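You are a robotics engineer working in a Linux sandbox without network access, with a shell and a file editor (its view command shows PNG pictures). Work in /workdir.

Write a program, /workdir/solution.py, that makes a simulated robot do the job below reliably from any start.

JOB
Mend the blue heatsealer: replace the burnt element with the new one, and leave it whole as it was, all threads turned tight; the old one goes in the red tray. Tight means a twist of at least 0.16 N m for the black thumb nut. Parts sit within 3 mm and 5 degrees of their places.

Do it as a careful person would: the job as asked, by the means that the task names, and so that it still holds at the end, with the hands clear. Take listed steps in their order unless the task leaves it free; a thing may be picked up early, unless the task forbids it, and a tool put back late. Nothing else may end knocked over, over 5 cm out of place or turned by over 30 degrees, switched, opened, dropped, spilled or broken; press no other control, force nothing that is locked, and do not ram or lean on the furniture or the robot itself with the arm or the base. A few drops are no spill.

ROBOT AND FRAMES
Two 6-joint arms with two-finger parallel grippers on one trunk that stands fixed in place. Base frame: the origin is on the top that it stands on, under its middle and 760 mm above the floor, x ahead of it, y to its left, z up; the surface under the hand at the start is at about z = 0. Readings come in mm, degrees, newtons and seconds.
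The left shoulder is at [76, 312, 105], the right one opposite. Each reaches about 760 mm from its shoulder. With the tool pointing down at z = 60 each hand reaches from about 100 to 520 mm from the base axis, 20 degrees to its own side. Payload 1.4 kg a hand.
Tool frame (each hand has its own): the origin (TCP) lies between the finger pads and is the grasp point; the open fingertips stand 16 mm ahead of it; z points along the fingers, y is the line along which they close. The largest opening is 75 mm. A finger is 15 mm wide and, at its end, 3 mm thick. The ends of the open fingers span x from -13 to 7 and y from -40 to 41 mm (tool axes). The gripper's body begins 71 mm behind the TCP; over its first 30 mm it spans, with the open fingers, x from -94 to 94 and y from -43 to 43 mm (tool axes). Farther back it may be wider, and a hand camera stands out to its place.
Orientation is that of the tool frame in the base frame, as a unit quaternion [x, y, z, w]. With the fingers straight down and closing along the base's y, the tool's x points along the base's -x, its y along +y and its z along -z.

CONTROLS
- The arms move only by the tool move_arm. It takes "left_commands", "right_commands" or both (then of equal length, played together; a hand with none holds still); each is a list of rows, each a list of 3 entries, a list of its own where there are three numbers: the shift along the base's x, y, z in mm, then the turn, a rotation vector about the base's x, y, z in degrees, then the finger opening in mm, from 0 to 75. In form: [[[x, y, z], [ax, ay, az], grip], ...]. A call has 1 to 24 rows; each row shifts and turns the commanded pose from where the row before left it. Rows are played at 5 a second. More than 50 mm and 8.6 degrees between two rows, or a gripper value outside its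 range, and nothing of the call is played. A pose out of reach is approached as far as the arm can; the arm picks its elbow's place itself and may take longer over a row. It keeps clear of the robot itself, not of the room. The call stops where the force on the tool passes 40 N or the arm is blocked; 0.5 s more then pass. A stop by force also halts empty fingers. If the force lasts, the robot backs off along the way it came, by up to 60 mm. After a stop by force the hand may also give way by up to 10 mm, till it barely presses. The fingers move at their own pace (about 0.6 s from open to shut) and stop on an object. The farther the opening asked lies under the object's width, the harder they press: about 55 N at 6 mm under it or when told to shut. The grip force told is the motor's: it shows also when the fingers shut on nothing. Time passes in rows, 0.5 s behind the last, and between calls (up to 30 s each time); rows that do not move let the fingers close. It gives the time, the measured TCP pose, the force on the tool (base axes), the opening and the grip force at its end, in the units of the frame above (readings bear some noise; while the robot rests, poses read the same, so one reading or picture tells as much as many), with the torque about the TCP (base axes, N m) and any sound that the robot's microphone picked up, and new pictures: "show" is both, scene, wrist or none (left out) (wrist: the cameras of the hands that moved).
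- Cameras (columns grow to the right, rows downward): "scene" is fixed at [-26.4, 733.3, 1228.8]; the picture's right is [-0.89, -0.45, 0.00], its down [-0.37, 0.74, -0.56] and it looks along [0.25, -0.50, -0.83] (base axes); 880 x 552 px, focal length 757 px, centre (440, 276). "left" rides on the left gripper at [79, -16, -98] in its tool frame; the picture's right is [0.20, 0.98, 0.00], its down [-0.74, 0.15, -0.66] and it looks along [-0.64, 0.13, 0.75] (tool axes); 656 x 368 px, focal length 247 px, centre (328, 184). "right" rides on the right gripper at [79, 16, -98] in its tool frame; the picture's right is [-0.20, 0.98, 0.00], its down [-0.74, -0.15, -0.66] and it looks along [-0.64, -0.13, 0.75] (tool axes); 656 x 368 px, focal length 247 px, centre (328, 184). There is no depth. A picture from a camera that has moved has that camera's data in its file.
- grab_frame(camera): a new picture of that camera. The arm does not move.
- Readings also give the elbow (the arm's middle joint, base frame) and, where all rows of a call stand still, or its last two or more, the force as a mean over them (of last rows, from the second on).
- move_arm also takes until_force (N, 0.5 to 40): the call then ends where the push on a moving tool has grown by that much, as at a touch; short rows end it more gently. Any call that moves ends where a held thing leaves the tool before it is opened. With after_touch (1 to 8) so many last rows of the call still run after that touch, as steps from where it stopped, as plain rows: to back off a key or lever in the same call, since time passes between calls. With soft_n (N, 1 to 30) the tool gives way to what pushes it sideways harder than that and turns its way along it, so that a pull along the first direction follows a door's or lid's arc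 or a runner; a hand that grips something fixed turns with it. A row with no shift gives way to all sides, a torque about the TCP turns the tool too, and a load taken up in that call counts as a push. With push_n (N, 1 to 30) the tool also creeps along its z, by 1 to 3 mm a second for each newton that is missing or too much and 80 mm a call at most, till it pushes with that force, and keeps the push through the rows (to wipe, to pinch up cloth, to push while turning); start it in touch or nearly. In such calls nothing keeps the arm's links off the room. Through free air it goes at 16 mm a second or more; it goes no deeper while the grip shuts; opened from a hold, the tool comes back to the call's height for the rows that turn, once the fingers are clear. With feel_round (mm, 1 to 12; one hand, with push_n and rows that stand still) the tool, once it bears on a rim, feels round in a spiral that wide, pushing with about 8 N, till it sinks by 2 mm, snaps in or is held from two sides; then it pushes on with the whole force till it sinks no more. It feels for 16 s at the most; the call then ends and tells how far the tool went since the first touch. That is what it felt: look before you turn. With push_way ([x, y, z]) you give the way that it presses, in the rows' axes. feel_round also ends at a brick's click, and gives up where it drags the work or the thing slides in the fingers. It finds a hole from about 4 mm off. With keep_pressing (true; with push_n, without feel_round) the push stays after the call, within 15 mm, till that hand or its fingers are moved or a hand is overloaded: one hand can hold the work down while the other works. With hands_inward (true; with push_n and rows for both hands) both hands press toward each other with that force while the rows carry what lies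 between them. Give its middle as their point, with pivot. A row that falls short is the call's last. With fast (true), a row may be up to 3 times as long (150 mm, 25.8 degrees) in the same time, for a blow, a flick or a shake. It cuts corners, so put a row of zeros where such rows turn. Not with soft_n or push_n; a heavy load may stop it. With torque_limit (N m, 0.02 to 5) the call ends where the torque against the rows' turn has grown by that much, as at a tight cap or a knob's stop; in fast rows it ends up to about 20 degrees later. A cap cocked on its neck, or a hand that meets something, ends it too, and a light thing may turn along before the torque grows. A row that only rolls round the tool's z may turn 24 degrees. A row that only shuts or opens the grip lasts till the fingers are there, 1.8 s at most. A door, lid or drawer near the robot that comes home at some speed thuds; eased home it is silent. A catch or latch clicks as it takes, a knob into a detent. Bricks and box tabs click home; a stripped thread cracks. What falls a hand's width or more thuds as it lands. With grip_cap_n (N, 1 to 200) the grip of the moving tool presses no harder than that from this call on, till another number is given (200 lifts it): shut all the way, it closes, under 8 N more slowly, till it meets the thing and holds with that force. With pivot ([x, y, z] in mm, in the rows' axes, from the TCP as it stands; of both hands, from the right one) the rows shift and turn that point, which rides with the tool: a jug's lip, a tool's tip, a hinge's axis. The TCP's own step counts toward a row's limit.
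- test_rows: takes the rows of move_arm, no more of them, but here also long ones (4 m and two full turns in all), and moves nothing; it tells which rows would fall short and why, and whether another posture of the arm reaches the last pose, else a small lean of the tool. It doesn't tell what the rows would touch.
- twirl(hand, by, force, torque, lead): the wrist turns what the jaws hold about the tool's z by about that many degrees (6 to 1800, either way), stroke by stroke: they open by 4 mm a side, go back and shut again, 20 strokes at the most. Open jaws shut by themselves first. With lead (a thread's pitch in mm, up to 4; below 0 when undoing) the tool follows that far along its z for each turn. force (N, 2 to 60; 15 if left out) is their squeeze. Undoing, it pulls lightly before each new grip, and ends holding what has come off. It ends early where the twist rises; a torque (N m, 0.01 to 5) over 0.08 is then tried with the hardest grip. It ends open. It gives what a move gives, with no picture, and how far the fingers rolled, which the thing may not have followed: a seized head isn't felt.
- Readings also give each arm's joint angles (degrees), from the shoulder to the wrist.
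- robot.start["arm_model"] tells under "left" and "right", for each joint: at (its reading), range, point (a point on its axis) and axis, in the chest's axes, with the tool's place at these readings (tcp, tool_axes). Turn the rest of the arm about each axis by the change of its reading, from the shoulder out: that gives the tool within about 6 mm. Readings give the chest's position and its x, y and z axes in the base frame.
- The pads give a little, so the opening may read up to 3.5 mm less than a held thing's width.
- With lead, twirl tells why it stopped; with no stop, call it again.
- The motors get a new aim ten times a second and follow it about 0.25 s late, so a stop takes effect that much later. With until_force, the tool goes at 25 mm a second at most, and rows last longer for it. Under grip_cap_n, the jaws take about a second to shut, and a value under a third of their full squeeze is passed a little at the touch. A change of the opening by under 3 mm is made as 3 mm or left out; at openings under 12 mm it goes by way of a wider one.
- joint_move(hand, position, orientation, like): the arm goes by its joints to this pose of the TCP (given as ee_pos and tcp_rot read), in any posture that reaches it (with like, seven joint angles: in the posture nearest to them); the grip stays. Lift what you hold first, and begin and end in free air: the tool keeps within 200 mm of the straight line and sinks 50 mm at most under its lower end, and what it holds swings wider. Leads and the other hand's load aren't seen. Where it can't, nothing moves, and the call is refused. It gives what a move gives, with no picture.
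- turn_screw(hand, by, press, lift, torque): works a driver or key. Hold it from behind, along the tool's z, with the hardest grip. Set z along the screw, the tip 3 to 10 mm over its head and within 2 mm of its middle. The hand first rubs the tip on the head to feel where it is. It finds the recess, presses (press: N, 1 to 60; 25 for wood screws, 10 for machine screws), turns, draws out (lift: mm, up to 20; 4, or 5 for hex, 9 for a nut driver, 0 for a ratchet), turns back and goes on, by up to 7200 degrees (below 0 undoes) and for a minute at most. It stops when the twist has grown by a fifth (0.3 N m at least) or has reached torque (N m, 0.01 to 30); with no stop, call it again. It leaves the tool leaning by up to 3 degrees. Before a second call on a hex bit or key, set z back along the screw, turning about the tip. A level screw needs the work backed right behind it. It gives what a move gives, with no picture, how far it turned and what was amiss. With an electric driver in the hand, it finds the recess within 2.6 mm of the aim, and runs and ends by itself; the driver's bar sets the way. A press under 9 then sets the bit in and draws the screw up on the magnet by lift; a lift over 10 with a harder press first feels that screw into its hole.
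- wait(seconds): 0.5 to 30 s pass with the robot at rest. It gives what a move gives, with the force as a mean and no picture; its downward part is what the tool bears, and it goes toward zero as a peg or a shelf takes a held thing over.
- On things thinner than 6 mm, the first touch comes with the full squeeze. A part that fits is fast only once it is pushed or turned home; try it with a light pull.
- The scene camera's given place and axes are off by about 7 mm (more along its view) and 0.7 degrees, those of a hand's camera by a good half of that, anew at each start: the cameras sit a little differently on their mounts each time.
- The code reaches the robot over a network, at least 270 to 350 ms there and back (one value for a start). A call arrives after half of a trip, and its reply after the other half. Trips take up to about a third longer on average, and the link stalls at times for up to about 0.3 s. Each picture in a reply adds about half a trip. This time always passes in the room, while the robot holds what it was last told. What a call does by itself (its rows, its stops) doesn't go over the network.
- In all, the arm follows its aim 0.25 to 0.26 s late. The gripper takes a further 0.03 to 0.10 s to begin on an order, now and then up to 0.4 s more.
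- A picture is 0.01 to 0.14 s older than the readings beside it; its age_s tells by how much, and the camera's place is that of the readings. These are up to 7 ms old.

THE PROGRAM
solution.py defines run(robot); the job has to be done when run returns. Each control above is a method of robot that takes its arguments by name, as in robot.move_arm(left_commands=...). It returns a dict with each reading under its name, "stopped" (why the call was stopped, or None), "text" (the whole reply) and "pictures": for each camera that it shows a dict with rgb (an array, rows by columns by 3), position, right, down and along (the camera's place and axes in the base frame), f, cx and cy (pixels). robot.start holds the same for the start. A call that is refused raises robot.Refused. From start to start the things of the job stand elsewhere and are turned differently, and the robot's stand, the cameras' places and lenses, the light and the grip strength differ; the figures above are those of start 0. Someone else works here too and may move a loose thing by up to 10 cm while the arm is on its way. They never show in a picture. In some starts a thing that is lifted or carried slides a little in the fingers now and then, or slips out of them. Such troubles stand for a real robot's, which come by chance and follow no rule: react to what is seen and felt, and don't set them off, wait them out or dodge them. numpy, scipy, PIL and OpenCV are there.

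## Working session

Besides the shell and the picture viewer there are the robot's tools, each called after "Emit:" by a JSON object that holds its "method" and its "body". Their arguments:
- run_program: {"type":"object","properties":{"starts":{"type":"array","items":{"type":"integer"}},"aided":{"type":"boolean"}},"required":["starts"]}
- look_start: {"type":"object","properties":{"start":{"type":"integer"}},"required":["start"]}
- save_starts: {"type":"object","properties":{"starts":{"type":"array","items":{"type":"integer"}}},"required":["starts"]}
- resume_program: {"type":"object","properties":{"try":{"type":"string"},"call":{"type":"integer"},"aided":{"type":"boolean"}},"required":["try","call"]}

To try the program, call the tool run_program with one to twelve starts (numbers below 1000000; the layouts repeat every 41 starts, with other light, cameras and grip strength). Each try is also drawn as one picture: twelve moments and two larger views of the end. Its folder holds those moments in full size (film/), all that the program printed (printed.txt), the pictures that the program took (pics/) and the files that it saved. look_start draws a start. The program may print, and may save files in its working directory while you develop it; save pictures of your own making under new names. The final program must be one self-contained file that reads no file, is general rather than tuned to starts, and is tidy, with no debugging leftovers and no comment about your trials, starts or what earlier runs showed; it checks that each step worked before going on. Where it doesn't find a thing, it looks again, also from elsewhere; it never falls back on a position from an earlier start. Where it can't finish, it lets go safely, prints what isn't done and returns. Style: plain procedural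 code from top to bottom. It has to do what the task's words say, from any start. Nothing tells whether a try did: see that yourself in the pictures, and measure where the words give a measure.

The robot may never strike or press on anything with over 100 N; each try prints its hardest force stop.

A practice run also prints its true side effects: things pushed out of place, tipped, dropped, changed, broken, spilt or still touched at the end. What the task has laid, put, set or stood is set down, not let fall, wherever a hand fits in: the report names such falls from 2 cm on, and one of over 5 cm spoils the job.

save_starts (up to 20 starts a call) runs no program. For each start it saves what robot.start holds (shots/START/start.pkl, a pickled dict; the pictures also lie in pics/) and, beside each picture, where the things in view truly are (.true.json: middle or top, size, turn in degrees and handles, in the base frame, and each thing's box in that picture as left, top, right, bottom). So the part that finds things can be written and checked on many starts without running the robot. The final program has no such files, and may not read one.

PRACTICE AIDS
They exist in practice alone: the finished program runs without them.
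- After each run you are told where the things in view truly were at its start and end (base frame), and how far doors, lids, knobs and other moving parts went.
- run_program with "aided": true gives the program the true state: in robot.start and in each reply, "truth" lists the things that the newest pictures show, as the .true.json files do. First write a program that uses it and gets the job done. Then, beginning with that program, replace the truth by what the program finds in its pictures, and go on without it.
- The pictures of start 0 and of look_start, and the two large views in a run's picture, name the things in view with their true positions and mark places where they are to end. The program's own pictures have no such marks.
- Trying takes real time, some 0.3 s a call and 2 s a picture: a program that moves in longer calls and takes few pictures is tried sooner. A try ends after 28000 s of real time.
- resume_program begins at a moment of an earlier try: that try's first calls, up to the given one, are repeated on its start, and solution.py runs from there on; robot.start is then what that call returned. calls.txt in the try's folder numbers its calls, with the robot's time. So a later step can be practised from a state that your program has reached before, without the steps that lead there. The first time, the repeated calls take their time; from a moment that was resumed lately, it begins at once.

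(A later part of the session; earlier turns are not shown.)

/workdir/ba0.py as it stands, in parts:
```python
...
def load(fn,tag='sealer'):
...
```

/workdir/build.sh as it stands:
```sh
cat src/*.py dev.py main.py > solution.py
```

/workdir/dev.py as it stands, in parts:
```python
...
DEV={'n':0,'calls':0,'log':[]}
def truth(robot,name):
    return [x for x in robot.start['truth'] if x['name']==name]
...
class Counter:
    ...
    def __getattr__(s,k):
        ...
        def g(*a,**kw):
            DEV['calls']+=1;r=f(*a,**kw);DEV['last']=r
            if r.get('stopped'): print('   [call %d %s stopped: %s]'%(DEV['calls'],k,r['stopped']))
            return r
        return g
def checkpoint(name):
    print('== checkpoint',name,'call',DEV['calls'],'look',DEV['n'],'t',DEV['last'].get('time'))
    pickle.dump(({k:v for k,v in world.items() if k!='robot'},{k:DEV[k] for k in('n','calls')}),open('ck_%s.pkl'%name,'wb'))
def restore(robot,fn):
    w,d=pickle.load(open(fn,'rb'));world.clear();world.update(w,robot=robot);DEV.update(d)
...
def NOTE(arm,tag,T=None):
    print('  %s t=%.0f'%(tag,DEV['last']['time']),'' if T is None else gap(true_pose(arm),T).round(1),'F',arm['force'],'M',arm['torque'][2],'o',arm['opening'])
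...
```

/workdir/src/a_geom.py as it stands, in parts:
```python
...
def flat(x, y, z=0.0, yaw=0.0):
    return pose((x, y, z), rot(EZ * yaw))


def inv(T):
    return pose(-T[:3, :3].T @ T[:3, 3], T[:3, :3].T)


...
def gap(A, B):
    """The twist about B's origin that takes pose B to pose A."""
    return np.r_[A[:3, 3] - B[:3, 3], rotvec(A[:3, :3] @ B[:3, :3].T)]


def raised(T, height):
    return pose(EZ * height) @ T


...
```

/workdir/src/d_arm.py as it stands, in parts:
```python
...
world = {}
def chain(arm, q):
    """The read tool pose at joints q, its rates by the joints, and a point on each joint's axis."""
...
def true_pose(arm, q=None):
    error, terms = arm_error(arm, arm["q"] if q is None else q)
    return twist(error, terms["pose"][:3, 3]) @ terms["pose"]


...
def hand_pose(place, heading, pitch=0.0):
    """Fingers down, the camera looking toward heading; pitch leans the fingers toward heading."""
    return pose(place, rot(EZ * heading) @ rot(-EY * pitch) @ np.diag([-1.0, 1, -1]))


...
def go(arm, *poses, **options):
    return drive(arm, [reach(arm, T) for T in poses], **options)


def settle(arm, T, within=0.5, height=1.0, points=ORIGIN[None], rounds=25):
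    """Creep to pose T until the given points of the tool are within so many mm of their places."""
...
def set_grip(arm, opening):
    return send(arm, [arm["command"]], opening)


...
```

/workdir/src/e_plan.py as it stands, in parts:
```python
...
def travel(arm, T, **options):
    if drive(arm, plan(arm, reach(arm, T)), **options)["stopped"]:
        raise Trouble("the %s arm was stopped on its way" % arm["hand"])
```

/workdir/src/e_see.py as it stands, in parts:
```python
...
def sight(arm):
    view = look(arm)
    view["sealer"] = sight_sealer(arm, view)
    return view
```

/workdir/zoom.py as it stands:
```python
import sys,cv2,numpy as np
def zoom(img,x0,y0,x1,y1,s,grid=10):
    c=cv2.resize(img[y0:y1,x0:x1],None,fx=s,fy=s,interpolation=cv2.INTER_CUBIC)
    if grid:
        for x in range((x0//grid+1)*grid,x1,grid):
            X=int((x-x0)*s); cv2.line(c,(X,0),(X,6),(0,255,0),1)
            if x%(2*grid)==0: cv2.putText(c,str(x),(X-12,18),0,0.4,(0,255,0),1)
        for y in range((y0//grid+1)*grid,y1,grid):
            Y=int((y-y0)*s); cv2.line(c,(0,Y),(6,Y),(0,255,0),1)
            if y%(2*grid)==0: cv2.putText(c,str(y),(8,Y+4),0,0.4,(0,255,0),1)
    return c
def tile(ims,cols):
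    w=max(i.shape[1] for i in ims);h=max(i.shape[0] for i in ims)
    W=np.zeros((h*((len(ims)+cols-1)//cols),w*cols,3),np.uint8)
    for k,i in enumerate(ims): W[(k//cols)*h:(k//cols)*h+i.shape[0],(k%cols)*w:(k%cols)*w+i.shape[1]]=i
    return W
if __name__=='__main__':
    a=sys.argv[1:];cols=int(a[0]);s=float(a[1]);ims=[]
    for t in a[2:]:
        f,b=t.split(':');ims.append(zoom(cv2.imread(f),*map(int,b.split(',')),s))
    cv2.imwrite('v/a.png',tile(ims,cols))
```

```bash
cd /workdir; cat runs/012_start8/printed.txt
```

```text
mount [-4.99  0.06  2.52  0.44  0.11 -0.21] 1.0
mount [-3.93 -0.77  2.04  0.12 -0.12 -0.26] 0.9698795180722891
  look 1 left doubt 18.2 3.69 [0. 0. 0. 0. 0. 0.] share 0.00 n 0
  look 2 left doubt 20.0 3.22 [ 0.3  4.2 -0.8 -0.   1.9 -2.1] share 0.97 n 580
  look 3 left doubt 1.5 0.34 [ 1.4  1.3  1.1 -0.2  0.2  0.3] share 0.94 n 610
  look 4 left doubt 1.0 0.22 [-0.  -0.4 -0.6 -0.   0.1  0. ] share 0.95 n 500
  look 5 left doubt 1.7 0.86 [-0.7 -0.2  0.1  0.1  0.2  0.2] share 0.96 n 256
  look 6 left doubt 1.7 0.44 [ 0.5  0.2  0.5  0.1  0.1 -0.1] share 0.91 n 278
  look 7 left doubt 0.9 0.26 [0.5 0.6 0.1 0.1 0.1 0.2] share 0.91 n 245
  turn 0.3 t=35 [ 0.6 -0.1  0.1  0.2 -0.4 -0.3] F [ 2.2 -0.9  3.1] M -0.05 o 24.4
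  back t=38 [-2.8  2.2 -4.1  0.7  0.8  0.4] F [-1.6  0.9 -0.1] M 0.0 o 34.2
  turn 0.7 t=41 [ 0.3 -1.  -1.4 -0.2  0.4 -0.5] F [-0.1 -0.3  0.8] M -0.02 o 24.4
  back t=44 [ 0.2 -0.  -0.9  0.1 -0.2  0.4] F [0.  1.2 0. ] M 0.01 o 34.2
  turn 1.0 t=46 [ 0.5 -0.6 -0.8  0.1 -0.1 -0.4] F [-0.2 -0.8  1.5] M -0.06 o 24.4
  back t=49 [-0.7  0.6 -0.9  0.3  0.2  0.4] F [ 0.2  1.  -0.2] M 0.0 o 34.2
  turn 1.3 t=51 [ 0.2 -1.1 -0.8 -0.2  0.2 -0.5] F [ 0.1 -0.4 -0.1] M -0.04 o 24.4
  back t=54 [-1.5  0.4 -0.3  0.1  0.1  0.2] F [-1.2  0.6 -0.3] M 0.0 o 34.2
  turn 1.7 t=57 [-0.1 -0.9 -0.2  0.2 -0.  -0.3] F [0.7 0.5 0.7] M -0.03 o 24.4
  back t=59 [-1.5  1.7 -2.7  0.5  0.5  0.5] F [-1.   2.1 -1.2] M -0.02 o 34.2
  turn 2.0 t=63 [ 0.4 -0.4 -1.2 -0.1  0.1 -0.2] F [-1.  -0.9  1. ] M -0.04 o 24.4
  back t=65 [ 0.2 -0.7 -0.6  0.  -0.2  0.2] F [-2.1  0.6 -0.8] M 0.02 o 34.2
  turn 2.3 t=68 [ 0.9 -0.3 -0.2  0.1  0.1 -0.3] F [ 0.5 -0.6  0.1] M -0.04 o 24.4
  back t=70 [-1.2  0.8 -1.6  0.2  0.2  0.5] F [-0.4  0.2 -0.6] M 0.03 o 34.2
  turn 2.7 t=78 [ 0.6  0.  -1.1 -0.1 -0.  -0.3] F [-0.3  0.1  2.7] M -0.05 o 24.4
  back t=80 [ 1.1 -1.7 -0.3  0.  -0.2  0.3] F [-0.2 -0.1  0.4] M 0.01 o 34.2
  turn 3.0 t=84 [ 1.2  0.4 -0.4  0.1 -0.1 -0.1] F [ 1.1 -2.4  0.3] M -0.04 o 24.1
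  back t=86 [-1.6  1.3 -2.1  0.3  0.3  0.5] F [ 1.   0.4 -0.1] M 0.01 o 34.2
  turn 3.3 t=91 [ 0.2 -0.5 -1.3 -0.1  0.1 -0.2] F [-0.1 -0.7  0.3] M -0.06 o 24.1
  back t=94 [ 0.8 -0.   0.   0.1 -0.1  0.3] F [0.8 0.4 0.5] M 0.01 o 34.2
  turn 3.7 t=96 [ 0.2 -0.6  0.3  0.  -0.2 -0.4] F [ 0.8 -1.3  0.3] M -0.04 o 24.1
  back t=99 [-2.2  2.1 -3.3  0.6  0.7  0.4] F [-1.4  0.3 -0.6] M -0.02 o 34.2
  turn 4.0 t=104 [ 0.6 -0.5 -0.8 -0.2 -0.  -0.5] F [-0.3  0.5  1.7] M -0.04 o 24.1
  back t=107 [ 1.1 -0.4 -0.1 -0.1 -0.1  0.5] F [-0.4  1.1  0.2] M 0.0 o 34.2
  turn 4.3 t=110 [ 0.7  0.3 -0.2 -0.2  0.  -0.1] F [-0.5  0.1  0.1] M -0.02 o 24.1
  back t=112 [ 0.6 -0.1  0.1 -0.  -0.   0.2] F [-1.1 -0.5  0.1] M -0.01 o 34.2
  turn 4.7 t=115 [ 0.8 -0.2  0.  -0.1  0.1 -0.2] F [ 0.5 -0.6  1.5] M -0.05 o 24.1
  back t=117 [-1.   0.9 -1.5  0.3  0.3  0.1] F [-0.8  1.1 -0.6] M 0.01 o 34.0
  turn 5.0 t=120 [-0.1 -1.3 -1.1 -0.3  0.4 -0.5] F [-0.5  1.2 -1.1] M -0.04 o 24.1
  back t=122 [-1.2  1.6 -0.5  0.4  0.3  0.4] F [-1.3  1.  -0.8] M -0.02 o 34.0
  turn 5.3 t=126 [-0.1 -1.3  0.4  0.   0.  -0.1] F [-0.4  0.8  0.9] M -0.06 o 24.1
  back t=128 [-0.2  0.2 -1.5 -0.1  0.1  0.2] F [ 0.  -0.7 -0.2] M 0.0 o 34.0
  turn 5.7 t=133 [-0.1 -1.1 -1.4 -0.2  0.4 -0.3] F [-1.6  0.9  0.6] M -0.02 o 24.1
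  back t=136 [-1.2  1.6 -0.2  0.2  0.2  0.4] F [-0.3  0.   0.3] M 0.03 o 34.0
  turn 6.0 t=139 [ 0.4 -1.3  0.  -0.1 -0.  -0.1] F [ 0.8 -0.6 -0.3] M 0.01 o 24.1
  back t=142 [ 0.5 -0.8 -1.1 -0.1 -0.1  0.2] F [ 0.3 -0.3  0.4] M 0.01 o 34.0
  turn 6.3 t=144 [ 1.1  0.1 -1.3  0.   0.2 -0.1] F [ 0.4 -0.6  1.1] M 0.01 o 24.1
  look 8 left doubt 1.0 0.25 [-0.2 -0.6  0.  -0.   0.1  0. ] share 0.89 n 189
[([348.0, 50.0, 105.0], 35.0, 0), ([350.0, -176.0, 73.0], -90.0, 0)]
  look 9 left doubt 6.0 1.15 [-0.1  0.  -2.6  0.4  0.8 -0.1] share 0.75 n 40
== checkpoint left call 72 look 9 t 155.2
  look 10 right doubt 16.5 3.49 [  7.2  16.1 -24.    0.1   0.8  -1. ] share 0.55 n 311
  look 11 right doubt 18.2 3.53 [ 0.4  3.2  2.5  2.2 -2.2 -1.4] share 0.92 n 649
  look 12 right doubt 1.7 0.38 [-0.8  0.8  0.6  0.1 -0.   0.1] share 0.94 n 608
  look 13 right doubt 2.3 1.32 [-0.3  2.4 -0.1 -0.1  0.3  0.4] share 0.96 n 376
  look 14 right doubt 1.8 0.55 [ 0.1  0.6  0.4 -0.1  0.4  0. ] share 0.95 n 234
  look 15 right doubt 1.1 0.30 [-0.5  0.3 -0.   0.1  0.2  0.1] share 0.88 n 215
  turn 0.5 t=183 [-0.9 -0.4 -0.5 -0.1  0.  -0.1] F [-3.2 -0.3  1. ] M -0.04 o 24.6
  back t=186 [ 2.2  1.5  1.6  0.4 -0.3  0.3] F [ 0.6 -0.1 -0.2] M 0.01 o 34.4
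  turn 1.0 t=191 [-0.6 -0.8  0.6 -0.  -0.1 -0.3] F [-2.7  0.   3.7] M -0.04 o 24.6
  back t=194 [ 2.1  1.2  1.2  0.1 -0.4  0.2] F [0.7 0.4 0.8] M 0.06 o 34.4
  turn 1.5 t=198 [-1.  -0.7 -0.1 -0.  -0.1 -0.2] F [-1.4 -1.2  3.1] M -0.05 o 24.6
  back t=201 [ 1.5  0.8  0.6  0.1 -0.1  0.3] F [ 0.1 -1.2 -0.1] M 0.03 o 34.4
  turn 2.0 t=204 [-0.9 -0.3 -0.1 -0.3 -0.1 -0.3] F [-1.2 -0.1  3.3] M -0.06 o 24.6
  back t=208 [ 1.4  1.   0.9  0.2 -0.2  0.4] F [ 0.3 -0.1 -0.2] M 0.02 o 34.4
  turn 2.5 t=211 [-0.5 -1.1  0.6 -0.2 -0.1 -0.3] F [-1.9 -2.5  3.1] M -0.04 o 24.6
  back t=214 [-0.2  1.1  0.1  0.1  0.1  0.4] F [-0.8  0.1 -0.8] M 0.01 o 34.4
  turn 3.0 t=217 [ 0.  -2.2 -0.4 -0.5 -0.2 -0.4] F [-1.4 -0.3  2.8] M -0.06 o 24.6
  back t=221 [ 0.6  1.5  0.5  0.1 -0.   0.3] F [-0.4 -0.6  0.2] M 0.02 o 34.4
  turn 3.5 t=224 [-0.1 -1.3  0.1 -0.7 -0.2 -0.4] F [-0.6  0.   2.5] M -0.04 o 24.6
  back t=227 [-3.  -0.5 -1.4  0.   0.6  0.3] F [-0.4  0.1 -0.4] M 0.04 o 34.4
  turn 4.0 t=231 [-0.3 -1.2 -0.5 -0.3 -0.1 -0.4] F [-1.7 -0.8  0.1] M -0.07 o 24.6
  back t=234 [ 1.5  1.4  0.3  0.1 -0.3  0.5] F [ 0.   0.6 -0.3] M 0.02 o 34.6
  turn 4.5 t=239 [-0.7 -0.7  0.  -0.1 -0.1 -0.1] F [-3.2 -0.8  4. ] M -0.05 o 24.6
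  back t=242 [ 1.4  1.1  0.   0.1 -0.   0.3] F [ 0.6  1.  -0.7] M 0.01 o 34.4
  turn 5.0 t=245 [-0.2 -1.5 -0.6 -0.5 -0.1 -0.5] F [-2.  -0.9  2.3] M -0.02 o 24.6
  back t=248 [0.2 0.9 0.3 0.1 0.3 0.3] F [-0.8 -0.5 -1. ] M 0.02 o 34.4
  turn 5.5 t=251 [-0.4 -1.5 -0.1 -0.5 -0.2 -0.3] F [-1.9 -0.7  2.6] M -0.02 o 24.6
  back t=254 [ 1.   1.4  0.6  0.2 -0.1  0.3] F [-0.6 -0.7 -1.3] M 0.0 o 34.4
  turn 6.0 t=258 [-0.3 -1.8 -0.1 -0.6 -0.2 -0. ] F [-0.9 -0.5  0.8] M -0.03 o 24.6
  back t=261 [ 1.4  1.3  0.4 -0.  -0.2  0.3] F [0.2 0.6 1.3] M 0.0 o 34.4
  turn 6.5 t=266 [-0.2 -0.2  0.5 -0.2 -0.2 -0.1] F [ 0.5 -0.1  4.9] M -0.04 o 24.6
  look 16 right doubt 0.9 0.26 [ 0.6  0.1 -0.  -0.2  0.3  0.1] share 0.81 n 261
[([138.0, 291.0, 103.0], -6.0, 10), ([350.0, -176.0, 102.0], 90.0, 0)]
  look 17 right doubt 2.3 0.44 [ 0.3 -2.5  0.7 -0.  -0.1  0.1] share 0.97 n 273
  down t=282 [-0.   0.8  0.8  0.1  0.  -0. ] F [-0.1  0.5  9. ] M -0.01 o 24.6
  look 18 right doubt 1.1 0.27 [ 0.2 -0.3  0.4 -0.1 -0.1  0.1] share 0.98 n 259
[([138.0, 291.0, 103.0], -6.0, 10), ([341.0, -256.0, 8.0], -3.0, 0)]
== checkpoint nuts call 126 look 18 t 285.2
```

```bash
cd /workdir && ls runs/012_start8/film; sed -n 68,74p runs/012_start8/calls.txt; python - <<'EOF'
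from lib import *
for n in (8,0):
    w,d=pickle.load(open('runs/012_start%d/ck_left.pkl'%n,'rb'));L=w['arms']['left'];print(L['q'],L['command'],L['sag'],chain(L,L['q'])[0][:3,3],chain(L,L['command'])[0][:3,3])
EOF
head -12 runs/012_start0/printed.txt;head -10 runs/012_start4/printed.txt; grep look runs/012_start0/printed.txt | tail -12
```

```text
00_0s.png
01_24s.png
02_41s.png
03_59s.png
04_78s.png
05_99s.png
06_120s.png
07_144s.png
08_176s.png
09_211s.png
10_254s.png
11_286s.png
68 145.6 s move_arm
69 146.7 s move_arm
70 147.8 s move_arm
71 154.2 s move_arm
72 155.2 s move_arm
73 158.0 s move_arm
74 159.1 s move_arm
[  9.08 -32.11 128.78  84.89  94.94  15.8 ] [  9.27 -32.1  128.79  84.92  95.05  15.88] [-0.26  0.27  0.25 -0.32 -0.15 -0.21] [140.5 289.5 120.2] [140.4 289.5 120.2]
[ -6.69 -23.56 132.07  63.82  86.78  -3.6 ] [ -6.58 -23.31 131.81  63.83  86.79  -3.49] [-0.34 -0.26  0.12 -0.3   0.09 -0.28] [214.  311.5  82.3] [215.1 311.3  82.8]
mount [-0.5   0.86 -3.87 -0.07  0.04  0.13] 0.9337349397590361
mount [-2.96 -3.33  0.26  0.22  0.29  0.04] 0.9397590361445783
  look 1 left doubt 16.1 3.32 [-3.   0.7 -1.2 -0.7  0.5  0.5] share 0.45 n 20
  look 2 left doubt 19.6 3.52 [-0.8  5.9 -2.5  0.9  3.6 -0.5] share 0.92 n 580
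  look 3 left doubt 1.5 0.36 [ 2.1  1.1  0.3 -0.2  0.3  0.3] share 0.87 n 565
  look 4 left doubt 1.0 0.26 [ 0.8 -0.4 -0.  -0.2  0.3 -0.1] share 0.95 n 505
  look 5 left doubt 1.6 0.83 [ 0.5 -0.8  0.4  0.2 -0.1 -0.2] share 0.94 n 270
  look 6 left doubt 1.6 0.45 [ 0.1  0.5  0.  -0.   0.5 -0.3] share 0.80 n 360
  look 7 left doubt 1.0 0.26 [ 0.5  0.  -0.2  0.   0.1  0. ] share 0.77 n 275
  turn 0.3 t=36 [ 0.2 -0.5 -1.2  0.1  0.1 -0.2] F [ 1.  -0.6  2.9] M -0.01 o 24.6
  back t=39 [-0.5  0.6 -1.   0.1  0.1 -0. ] F [-1.9  1.  -0.8] M 0.01 o 33.6
  turn 0.6 t=41 [-0.3 -1.2 -1.3 -0.5  0.4 -0.3] F [1. 0. 1.] M -0.07 o 24.6
mount [ 3.84 -2.59 -6.61 -0.22 -0.17 -0.03] 0.8493975903614458
mount [ 0.47  0.49  0.94 -0.28  0.15 -0.09] 0.963855421686747
  look 1 left doubt 18.1 3.65 [-0.5 -0.1  0.6 -0.4  0.6 -5.9] share 0.95 n 505
  look 2 left doubt 1.4 0.38 [ 1.8  0.5  0.2  0.2 -0.4 -0.2] share 0.96 n 675
  look 3 left doubt 1.0 0.27 [ 0.2  0.1  0.1 -0.  -0.   0.1] share 0.89 n 624
  look 4 left doubt 1.0 0.25 [-0.1  0.1 -0.  -0.   0.   0. ] share 0.96 n 584
  look 5 left doubt 1.5 0.62 [0.1 0.8 0.1 0.1 0.  0.2] share 0.94 n 288
  look 6 left doubt 1.6 0.44 [ 1.  -0.2  0.  -0.1  0.   0.1] share 0.90 n 398
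  look 7 left doubt 1.0 0.25 [ 0.5  1.1  0.  -0.  -0.1  0.2] share 0.89 n 332
  turn 0.3 t=24 [ 0.5 -0.2 -0.3 -0.3 -0.  -0.6] F [-1.1  0.5  1.8] M -0.05 o 24.6
  look 9 left doubt 5.9 1.08 [ 1.   1.4 -5.2 -0.2  1.5 -0.1] share 0.77 n 242
== checkpoint left call 66 look 9 t 150.7
  look 10 right doubt 18.7 3.21 [-0.5 -4.1 -1.3  1.   0.8  2.9] share 0.77 n 433
  look 11 right doubt 4.2 0.66 [ 2.  -1.8  1.1  0.2  0.3 -0.4] share 0.86 n 601
  look 12 right doubt 1.1 0.27 [ 0.7  0.3 -0.4  0.   0.  -0.1] share 0.85 n 565
  look 13 right doubt 2.1 1.19 [ 0.5  1.8  0.5 -0.3  0.9  0.3] share 0.79 n 250
  look 14 right doubt 1.8 0.47 [ 0.9  0.3  1.   0.1  0.8 -0.7] share 0.92 n 232
  look 15 right doubt 1.0 0.27 [-0.6 -0.  -0.2  0.1  0.4 -0.1] share 0.91 n 228
  look 16 right doubt 1.2 0.28 [ 0.3  0.5 -0.4 -0.2  0.3  0.1] share 0.77 n 254
  look 17 right doubt 2.5 0.43 [-1.5 -0.8 -0.2 -0.1  0.1  0.1] share 0.87 n 230
  look 18 right doubt 1.1 0.24 [ 0.4  0.1  0.5 -0.2  0.   0. ] share 0.80 n 193
== checkpoint nuts call 135 look 18 t 295.2
```

View /workdir/runs/012_start8/film.png

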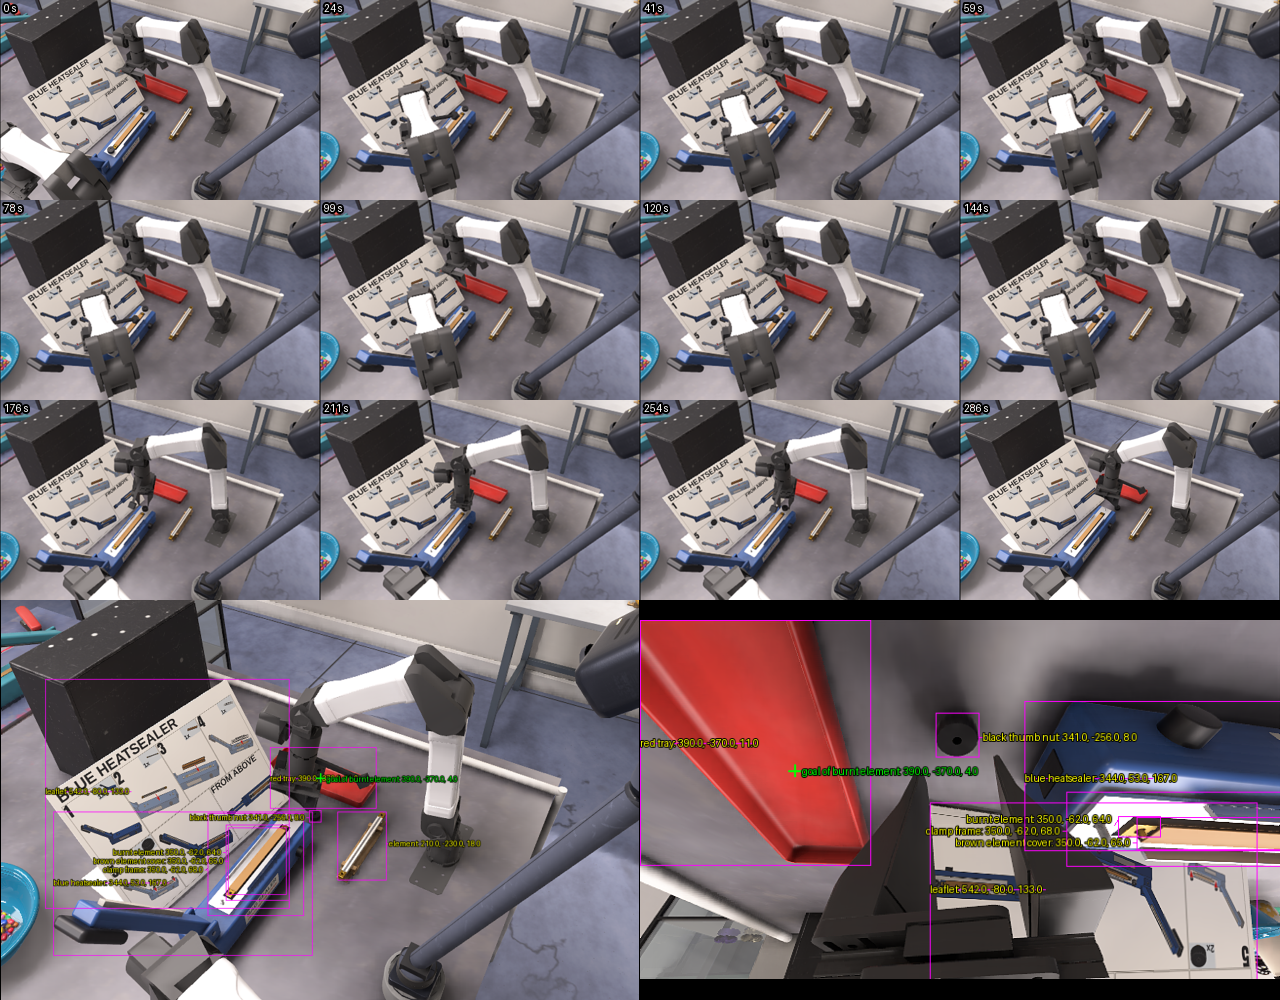

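```bash
cd /workdir && python - <<'EOF'
s=open('dev.py').read()
s=s.replace("""            if r.get('stopped'): print('   [call %d %s stopped: %s]'%(DEV['calls'],k,r['stopped']))
""","""            x=[l for l in r['text'].split('\\n') if not l.startswith(('left_','right_','time:','chest ','left joints','right joints')) and l.strip() and 'pictur' not in l]
            if x and k=='move_arm': print('   [call %d: %s]'%(DEV['calls'],' | '.join(x)[:400]))
""")
open('dev.py','w').write(s)
EOF
cat > main.py <<'EOF'
def xt(name):
    return [(t['centre'],t['yaw'],t.get('tilt')) for t in DEV['last'].get('truth',[]) if t['name']==name]
def lower(arm,T,depth=3):
    go(arm,raised(T,8));go(arm,raised(T,2),pace=4)
    go(arm,raised(T,-depth),pace=3,free=False);NOTE(arm,'down',T)
G={'frame':(18.5,48,'clamp frame'),'cover':(20,17,'brown element cover'),'burnt element':(18.3,12,'burnt element'),'new element':(18.3,12,'element')}
def run(robot):
    robot=Counter(robot);restore(robot,'/workdir/runs/012_start8/ck_nuts.pkl');R=world['arms']['right'];L=world['arms']['left'];S=world['poses']['sealer'];P=world['poses']
    for hd in (0,-50,50):
      for z in (25,100):
        out=[]
        for r in (150,190,230):
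            T=hand_pose((60+r*np.cos(.5),-300+r*np.sin(.5),z),29+hd,10);g=gap(T,chain(R,R['command'])[0])
            t=robot.test_rows(right_commands=[[g[:3].tolist(),g[3:].tolist(),40]])['text'];out.append(t[:160])
        print(hd,z,out)
    def tour(poses):
        for T in poses: travel(R,T);sight(R)
    def take(name):
        z,w,tn=G[name];H=hand_pose((-45,0,z),0,20);T=P[name]@H
        travel(R,raised(T,30),grip=w+16);sight(R);go(R,raised(T,10));sight(R);go(R,T,pace=5);settle(R,T,.8,.8);sight(R)
        set_grip(R,max(w-12,0));print(name,'opening',R['opening'],R['squeeze'],xt(tn))
        if name in world['fitted']: world['fitted'].remove(name)
        R['held']=name,inv(true_pose(R))@P[name]
        go(R,raised(T,8),pace=4,free=False);NOTE(R,'lift',raised(T,8));sight(R);print(xt(tn))
        go(R,raised(T,26),pace=8);NOTE(R,'lift',raised(T,26));sight(R);print(xt(tn))
        return H
    def put(name,H,goal,via):
        z,w,tn=G[name]
        go(R,*[v@H for v in via],raised(goal,20)@H);sight(R);print(xt(tn));lower(R,goal@H);set_grip(R,w+16);P[name]=goal;R['held']=None
        go(R,raised(goal,30)@H);sight(R);print(xt(tn))
    views=[S@hand_pose((-100,0,125),0,10),S@hand_pose((-90,20,115),-70,0),S@hand_pose((-30,10,115),-50,15)]
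    go(R,raised(true_pose(R),70))
    tour(views[:2])
    H=take('frame');put('frame',H,S@flat(95,150,0),[S@flat(30,100,88)]);go(R,S@hand_pose((0,130,120),0,15));sight(R)
    tour(views[:2])
    H=take('cover');put('cover',H,S@flat(10,85,0),[S@flat(10,85,84)]);go(R,S@hand_pose((-40,90,120),0,15));sight(R)
    tour(views[:2])
    t=truth(robot,'red tray');t=t[0]['centre'] if t else (390,-370)
    H=take('burnt element');put('burnt element',H,flat(390,-370,4,0),[S@flat(-100,30,90,-30),S@flat(-200,10,90,-60),flat(390,-370,60,0)]);go(R,hand_pose((310,-350,130),0,10));sight(R)
    tour(views+[S@hand_pose((-60,0,105),0,20)])
    P['new element']=flat(210,-230,14,90)
    tour([S@hand_pose((-170,140,130),0,10),S@hand_pose((-170,150,70),-70,10)])
    H=take('new element')
    go(R,S@flat(-120,120,86)@H);sight(R)
    go(R,S@flat(0,0,86)@H);sight(R);print(xt('element'))
    checkpoint('new')
EOF
sh build.sh
```

```text
(no output)
```

Emit:
{"method": "resume_program", "body": {"try": "012_start8", "call": 126, "aided": true}}

```text
start 8: the program ran to its end; ended at 489 s after 124 calls; force stops 0; side effects: element is still touched; clamp nut is still touched; picture: runs/013_start8/film.png
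truly, at the start (base frame, mm): element middle [210.0, -230.0, 18.0], turned -90.0 degrees; brown element cover middle [350.0, -62.0, 65.0], turned -90.0 degrees; clamp frame middle [350.0, -62.0, 68.0], turned -90.0 degrees; black thumb nut middle [350.0, 52.0, 73.0], turned -90.0 degrees; black thumb nut middle [350.0, -176.0, 73.0], turned -90.0 degrees; burnt element middle [350.0, -62.0, 64.0], turned -90.0 degrees; scrap tray top [390.0, -370.0, 4.0], turned 0.0 degrees; red tray middle [390.0, -370.0, 11.0], turned 0.0 degrees; leaflet middle [542.0, -80.0, 133.0], turned -97.0 degrees; blue heatsealer middle [344.0, 54.0, 167.0], turned -90.0 degrees; bead basin middle [726.0, 306.0, 36.0], turned -84.0 degrees; bag of mixed beads middle [726.0, 306.0, 20.0], turned 90.0 degrees; bag of mixed beads middle [737.0, 324.0, 55.0], turned 140.0 degrees; cream flask middle [722.0, 472.0, 73.0], turned 90.0 degrees; filled white mailer middle [377.0, 741.0, 23.0], turned 90.0 degrees
truly, at the end (base frame, mm): element middle [352.0, -62.0, 87.0], turned -91.0 degrees; brown element cover middle [266.0, -52.0, 5.0], turned -90.0 degrees; clamp frame middle [200.0, 34.0, 6.0], turned -90.0 degrees; black thumb nut middle [138.0, 291.0, 103.0], turned -6.0 degrees; black thumb nut middle [341.0, -256.0, 8.0], turned -3.0 degrees; burnt element middle [391.0, -370.0, 8.0], turned 180.0 degrees; scrap tray top [390.0, -370.0, 4.0], turned 0.0 degrees; blue heatsealer middle [344.0, 53.0, 167.0], turned -90.0 degrees; leaflet middle [542.0, -80.0, 133.0], turned -97.0 degrees; red tray middle [390.0, -370.0, 11.0], turned 0.0 degrees
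] share 0.93 n 205
  look 43 right doubt 0.6 0.14 [-0.1  0.   0.2  0.1  0.2 -0. ] share 0.89 n 193
burnt element opening 10.7 54.5 [([350.0, -62.0, 64.0], -90.0, 0)]
  lift t=413 [-0.5 -1.  -0.9 -0.   0.2 -0.1] F [ 0.9 -0.7 -0.7] M -0.05 o 10.7
  look 44 right doubt 0.6 0.14 [ 0.2 -0.   0.1  0.  -0.  -0. ] share 0.99 n 78
[([350.0, -62.0, 71.0], -90.0, 0)]
  lift t=416 [-0.8 -0.9 -2.2  0.1  0.  -0.2] F [ 0.5  1.3 -0.7] M 0.01 o 10.7
  look 45 right doubt 0.6 0.14 [ 0.2 -0.   0.3  0.  -0.  -0.1] share 1.00 n 87
[([350.0, -62.0, 88.0], -90.0, 0)]
  look 46 right doubt 1.3 0.28 [-0.1 -0.1 -0.3 -0.1 -0.1  0. ] share 0.94 n 16
[([389.0, -369.0, 27.0], -180.0, 1)]
  down t=427 [-0.3  0.4 -0.  -0.  -0.1  0. ] F [-0.5  0.   3.4] M 0.03 o 10.7
  look 47 right doubt 1.2 0.28 [-0.1 -0.  -0.2 -0.1 -0.1  0. ] share 0.95 n 19
[([391.0, -370.0, 8.0], 180.0, 0)]
  look 48 right doubt 1.0 0.27 [ 0.3  0.2 -0.2 -0.2 -0.1  0.2] share 0.98 n 55
  look 49 right doubt 0.6 0.16 [-0.1  0.7  0.1 -0.2 -0.   0.5] share 0.97 n 132
  look 50 right doubt 0.6 0.16 [-0.3 -0.2 -0.   0.  -0.2 -0.1] share 0.94 n 190
  look 51 right doubt 0.8 0.17 [-0.1  0.   0.8  0.2 -0.3  0. ] share 0.98 n 172
  look 52 right doubt 0.7 0.15 [ 0.2  0.   0.5 -0.  -0.  -0. ] share 0.95 n 88
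  look 53 right doubt 1.0 0.32 [ 0.3  0.3  0.   0.  -0.2  0.1] share 0.99 n 81
   [call 231: right hand out of reach, approached as far as the arm can: row 9 (row 9: the arm would meet the robot's body; short by 6.0 mm and 6.0 degrees)]
  look 54 right doubt 1.0 0.29 [ 0.5  0.  -0.1 -0.1  0.  -0. ] share 0.93 n 57
  look 55 right doubt 1.2 0.37 [ 0.5  0.  -0.2 -0.1 -0.2  0.1] share 0.95 n 55
  look 56 right doubt 1.4 0.38 [-0.1  0.  -0.4 -0.2 -0.1  0.1] share 0.98 n 51
  look 57 right doubt 1.4 0.38 [-0.1  0.  -0.1 -0.1 -0.1  0.1] share 0.98 n 52
new element opening 10.7 53.8 [([210.0, -230.0, 18.0], -90.0, 0)]
  lift t=477 [-0.6 -0.3 -0.5 -0.  -0.1 -0.2] F [-0.2 -0.7 -1. ] M -0.01 o 10.7
  look 58 right doubt 1.4 0.38 [ 0.2  0.2 -0.4 -0.2 -0.1  0.1] share 0.96 n 67
[([210.0, -230.0, 26.0], -90.0, 0)]
  lift t=480 [ 0.1 -0.3 -1.   0.  -0.1 -0.3] F [-0.6  0.3 -0.9] M -0.05 o 10.7
  look 59 right doubt 0.8 0.25 [ 0.3  0.3 -0.  -0.1 -0.1  0.1] share 0.95 n 70
[([211.0, -230.0, 44.0], -90.0, 0)]
  look 60 right doubt 0.7 0.23 [ 0.1  0.1  0.   0.  -0.1 -0. ] share 0.97 n 88
  look 61 right doubt 0.7 0.15 [-0.3  0.  -0.1 -0.1  0.  -0.1] share 0.99 n 86
[([351.0, -62.0, 87.0], -91.0, 1)]
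== checkpoint new call 250 look 61 t 488.1
```

```bash
cd /workdir; cat runs/013_start8/printed.txt
```

```text
0 25 ["right hand would fall short: row 1 (row 1: the arm would meet the robot's body; short by 45.0 mm and 3.0 degrees; no clear posture reaches the last pose from he", 'every row is in reach', 'every row is in reach']
0 100 ['every row is in reach', 'every row is in reach', 'every row is in reach']
-50 25 ['every row is in reach', 'every row is in reach', 'every row is in reach']
-50 100 ['every row is in reach', 'every row is in reach', 'every row is in reach']
50 25 ['every row is in reach', 'every row is in reach', 'every row is in reach']
50 100 ['every row is in reach', 'every row is in reach', 'every row is in reach']
  look 19 right doubt 1.0 0.25 [0.4 0.2 0.1 0.2 0.1 0. ] share 0.94 n 509
  look 20 right doubt 0.9 0.24 [-0.2 -0.5  0.3 -0.1  0.2  0.1] share 0.92 n 554
  look 21 right doubt 1.0 0.25 [ 0.4 -1.4 -0.   0.2  0.1 -0.3] share 0.93 n 498
  look 22 right doubt 0.8 0.19 [-0.8  0.7  0.2  0.2 -0.   0.1] share 0.97 n 542
  look 23 right doubt 0.6 0.16 [-0.8  1.1  0.   0.2 -0.   0.2] share 0.98 n 542
frame opening 47.2 54.3 [([351.0, -62.0, 68.0], -90.0, 0)]
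  lift t=320 [-1.2 -1.2 -2.2 -0.4  0.3  0. ] F [ 1.1 -0.1 -1.2] M 0.03 o 47.2
  look 24 right doubt 0.6 0.16 [-0.   0.   0.5  0.  -0.3  0.1] share 0.90 n 211
[([349.0, -63.0, 73.0], -90.0, 0)]
  lift t=323 [-1.3 -1.4 -2.  -0.4  0.4 -0.1] F [-0.2 -0.4 -0.6] M 0.02 o 47.2
  look 25 right doubt 0.7 0.15 [ 0.3 -0.   0.3 -0.1  0.2  0. ] share 0.70 n 168
[([349.0, -63.0, 92.0], -90.0, 0)]
  look 26 right doubt 2.2 0.43 [-0.2 -1.  -1.8 -0.  -0.3  0.2] share 0.91 n 138
[([200.0, 32.0, 24.0], -90.0, 1)]
  down t=332 [-0.  -0.4  0.3 -0.1  0.1  0.1] F [-0.2  0.1  4.1] M 0.01 o 47.2
  look 27 right doubt 1.0 0.23 [ 0.8 -0.5 -0.8  0.1 -0.4 -0.1] share 0.92 n 145
[([200.0, 34.0, 6.0], -90.0, 0)]
  look 28 right doubt 1.0 0.23 [ 0.1 -0.1  0.4  0.2 -0.1 -0.1] share 0.88 n 207
  look 29 right doubt 0.7 0.17 [ 0.2 -0.6  0.1 -0.  -0.1 -0.1] share 0.96 n 332
  look 30 right doubt 0.7 0.18 [-0.3  0.7  0.3 -0.  -0.   0.1] share 0.93 n 316
  look 31 right doubt 0.7 0.16 [-0.4  0.6  0.3  0.   0.1  0.1] share 0.94 n 229
  look 32 right doubt 0.6 0.15 [ 0.1 -0.5 -0.2  0.   0.  -0.2] share 0.91 n 213
  look 33 right doubt 0.6 0.14 [-0.1 -0.3  0.2  0.  -0.1 -0.1] share 0.91 n 212
cover opening 16.6 53.5 [([351.0, -62.0, 65.0], -90.0, 0)]
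  lift t=367 [-0.1  0.  -0.5 -0.  -0.1 -0. ] F [ 1.   0.4 -0.6] M 0.01 o 16.6
  look 34 right doubt 0.7 0.15 [ 0.2  0.   0.2  0.   0.2 -0. ] share 0.64 n 108
[([351.0, -62.0, 74.0], -90.0, 0)]
  lift t=370 [ 0.8 -0.6 -0.8  0.1 -0.1 -0. ] F [-0.6 -0.5 -1.4] M -0.03 o 16.6
  look 35 right doubt 0.7 0.15 [ 0.2 -0.   0.4  0.   0.2  0. ] share 0.74 n 130
[([352.0, -63.0, 91.0], -90.0, 0)]
  look 36 right doubt 0.9 0.20 [-0.7 -0.  -0.3 -0.2  0.2  0.1] share 0.88 n 119
[([266.0, -52.0, 26.0], -90.0, 0)]
  down t=379 [ 0.1  0.  -0.9 -0.  -0.1 -0. ] F [ 0.4 -0.2  5. ] M -0.03 o 16.6
  look 37 right doubt 0.8 0.17 [ 0.2 -0.4  0.2 -0.1 -0.  -0. ] share 0.93 n 125
[([266.0, -52.0, 5.0], -90.0, 0)]
  look 38 right doubt 0.7 0.16 [ 0.2  0.3 -0.3  0.2  0.1  0.1] share 0.94 n 201
  look 39 right doubt 0.7 0.16 [ 0.1 -0.4 -0.   0.1  0.2  0.1] share 0.96 n 260
  look 40 right doubt 0.6 0.17 [-0.4  0.1  0.1 -0.   0.1 -0. ] share 0.95 n 314
  look 41 right doubt 0.7 0.15 [ 0.1  0.3 -0.1  0.1  0.3  0.2] share 0.96 n 218
  look 42 right doubt 0.6 0.14 [ 0.3  0.   0.   0.   0.1 -0.1] share 0.93 n 205
  look 43 right doubt 0.6 0.14 [-0.1  0.   0.2  0.1  0.2 -0. ] share 0.89 n 193
burnt element opening 10.7 54.5 [([350.0, -62.0, 64.0], -90.0, 0)]
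  lift t=413 [-0.5 -1.  -0.9 -0.   0.2 -0.1] F [ 0.9 -0.7 -0.7] M -0.05 o 10.7
  look 44 right doubt 0.6 0.14 [ 0.2 -0.   0.1  0.  -0.  -0. ] share 0.99 n 78
[([350.0, -62.0, 71.0], -90.0, 0)]
  lift t=416 [-0.8 -0.9 -2.2  0.1  0.  -0.2] F [ 0.5  1.3 -0.7] M 0.01 o 10.7
  look 45 right doubt 0.6 0.14 [ 0.2 -0.   0.3  0.  -0.  -0.1] share 1.00 n 87
[([350.0, -62.0, 88.0], -90.0, 0)]
  look 46 right doubt 1.3 0.28 [-0.1 -0.1 -0.3 -0.1 -0.1  0. ] share 0.94 n 16
[([389.0, -369.0, 27.0], -180.0, 1)]
  down t=427 [-0.3  0.4 -0.  -0.  -0.1  0. ] F [-0.5  0.   3.4] M 0.03 o 10.7
  look 47 right doubt 1.2 0.28 [-0.1 -0.  -0.2 -0.1 -0.1  0. ] share 0.95 n 19
[([391.0, -370.0, 8.0], 180.0, 0)]
  look 48 right doubt 1.0 0.27 [ 0.3  0.2 -0.2 -0.2 -0.1  0.2] share 0.98 n 55
  look 49 right doubt 0.6 0.16 [-0.1  0.7  0.1 -0.2 -0.   0.5] share 0.97 n 132
  look 50 right doubt 0.6 0.16 [-0.3 -0.2 -0.   0.  -0.2 -0.1] share 0.94 n 190
  look 51 right doubt 0.8 0.17 [-0.1  0.   0.8  0.2 -0.3  0. ] share 0.98 n 172
  look 52 right doubt 0.7 0.15 [ 0.2  0.   0.5 -0.  -0.  -0. ] share 0.95 n 88
  look 53 right doubt 1.0 0.32 [ 0.3  0.3  0.   0.  -0.2  0.1] share 0.99 n 81
   [call 231: right hand out of reach, approached as far as the arm can: row 9 (row 9: the arm would meet the robot's body; short by 6.0 mm and 6.0 degrees)]
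  look 54 right doubt 1.0 0.29 [ 0.5  0.  -0.1 -0.1  0.  -0. ] share 0.93 n 57
  look 55 right doubt 1.2 0.37 [ 0.5  0.  -0.2 -0.1 -0.2  0.1] share 0.95 n 55
  look 56 right doubt 1.4 0.38 [-0.1  0.  -0.4 -0.2 -0.1  0.1] share 0.98 n 51
  look 57 right doubt 1.4 0.38 [-0.1  0.  -0.1 -0.1 -0.1  0.1] share 0.98 n 52
new element opening 10.7 53.8 [([210.0, -230.0, 18.0], -90.0, 0)]
  lift t=477 [-0.6 -0.3 -0.5 -0.  -0.1 -0.2] F [-0.2 -0.7 -1. ] M -0.01 o 10.7
  look 58 right doubt 1.4 0.38 [ 0.2  0.2 -0.4 -0.2 -0.1  0.1] share 0.96 n 67
[([210.0, -230.0, 26.0], -90.0, 0)]
  lift t=480 [ 0.1 -0.3 -1.   0.  -0.1 -0.3] F [-0.6  0.3 -0.9] M -0.05 o 10.7
  look 59 right doubt 0.8 0.25 [ 0.3  0.3 -0.  -0.1 -0.1  0.1] share 0.95 n 70
[([211.0, -230.0, 44.0], -90.0, 0)]
  look 60 right doubt 0.7 0.23 [ 0.1  0.1  0.   0.  -0.1 -0. ] share 0.97 n 88
  look 61 right doubt 0.7 0.15 [-0.3  0.  -0.1 -0.1  0.  -0.1] share 0.99 n 86
[([351.0, -62.0, 87.0], -91.0, 1)]
== checkpoint new call 250 look 61 t 488.1
```

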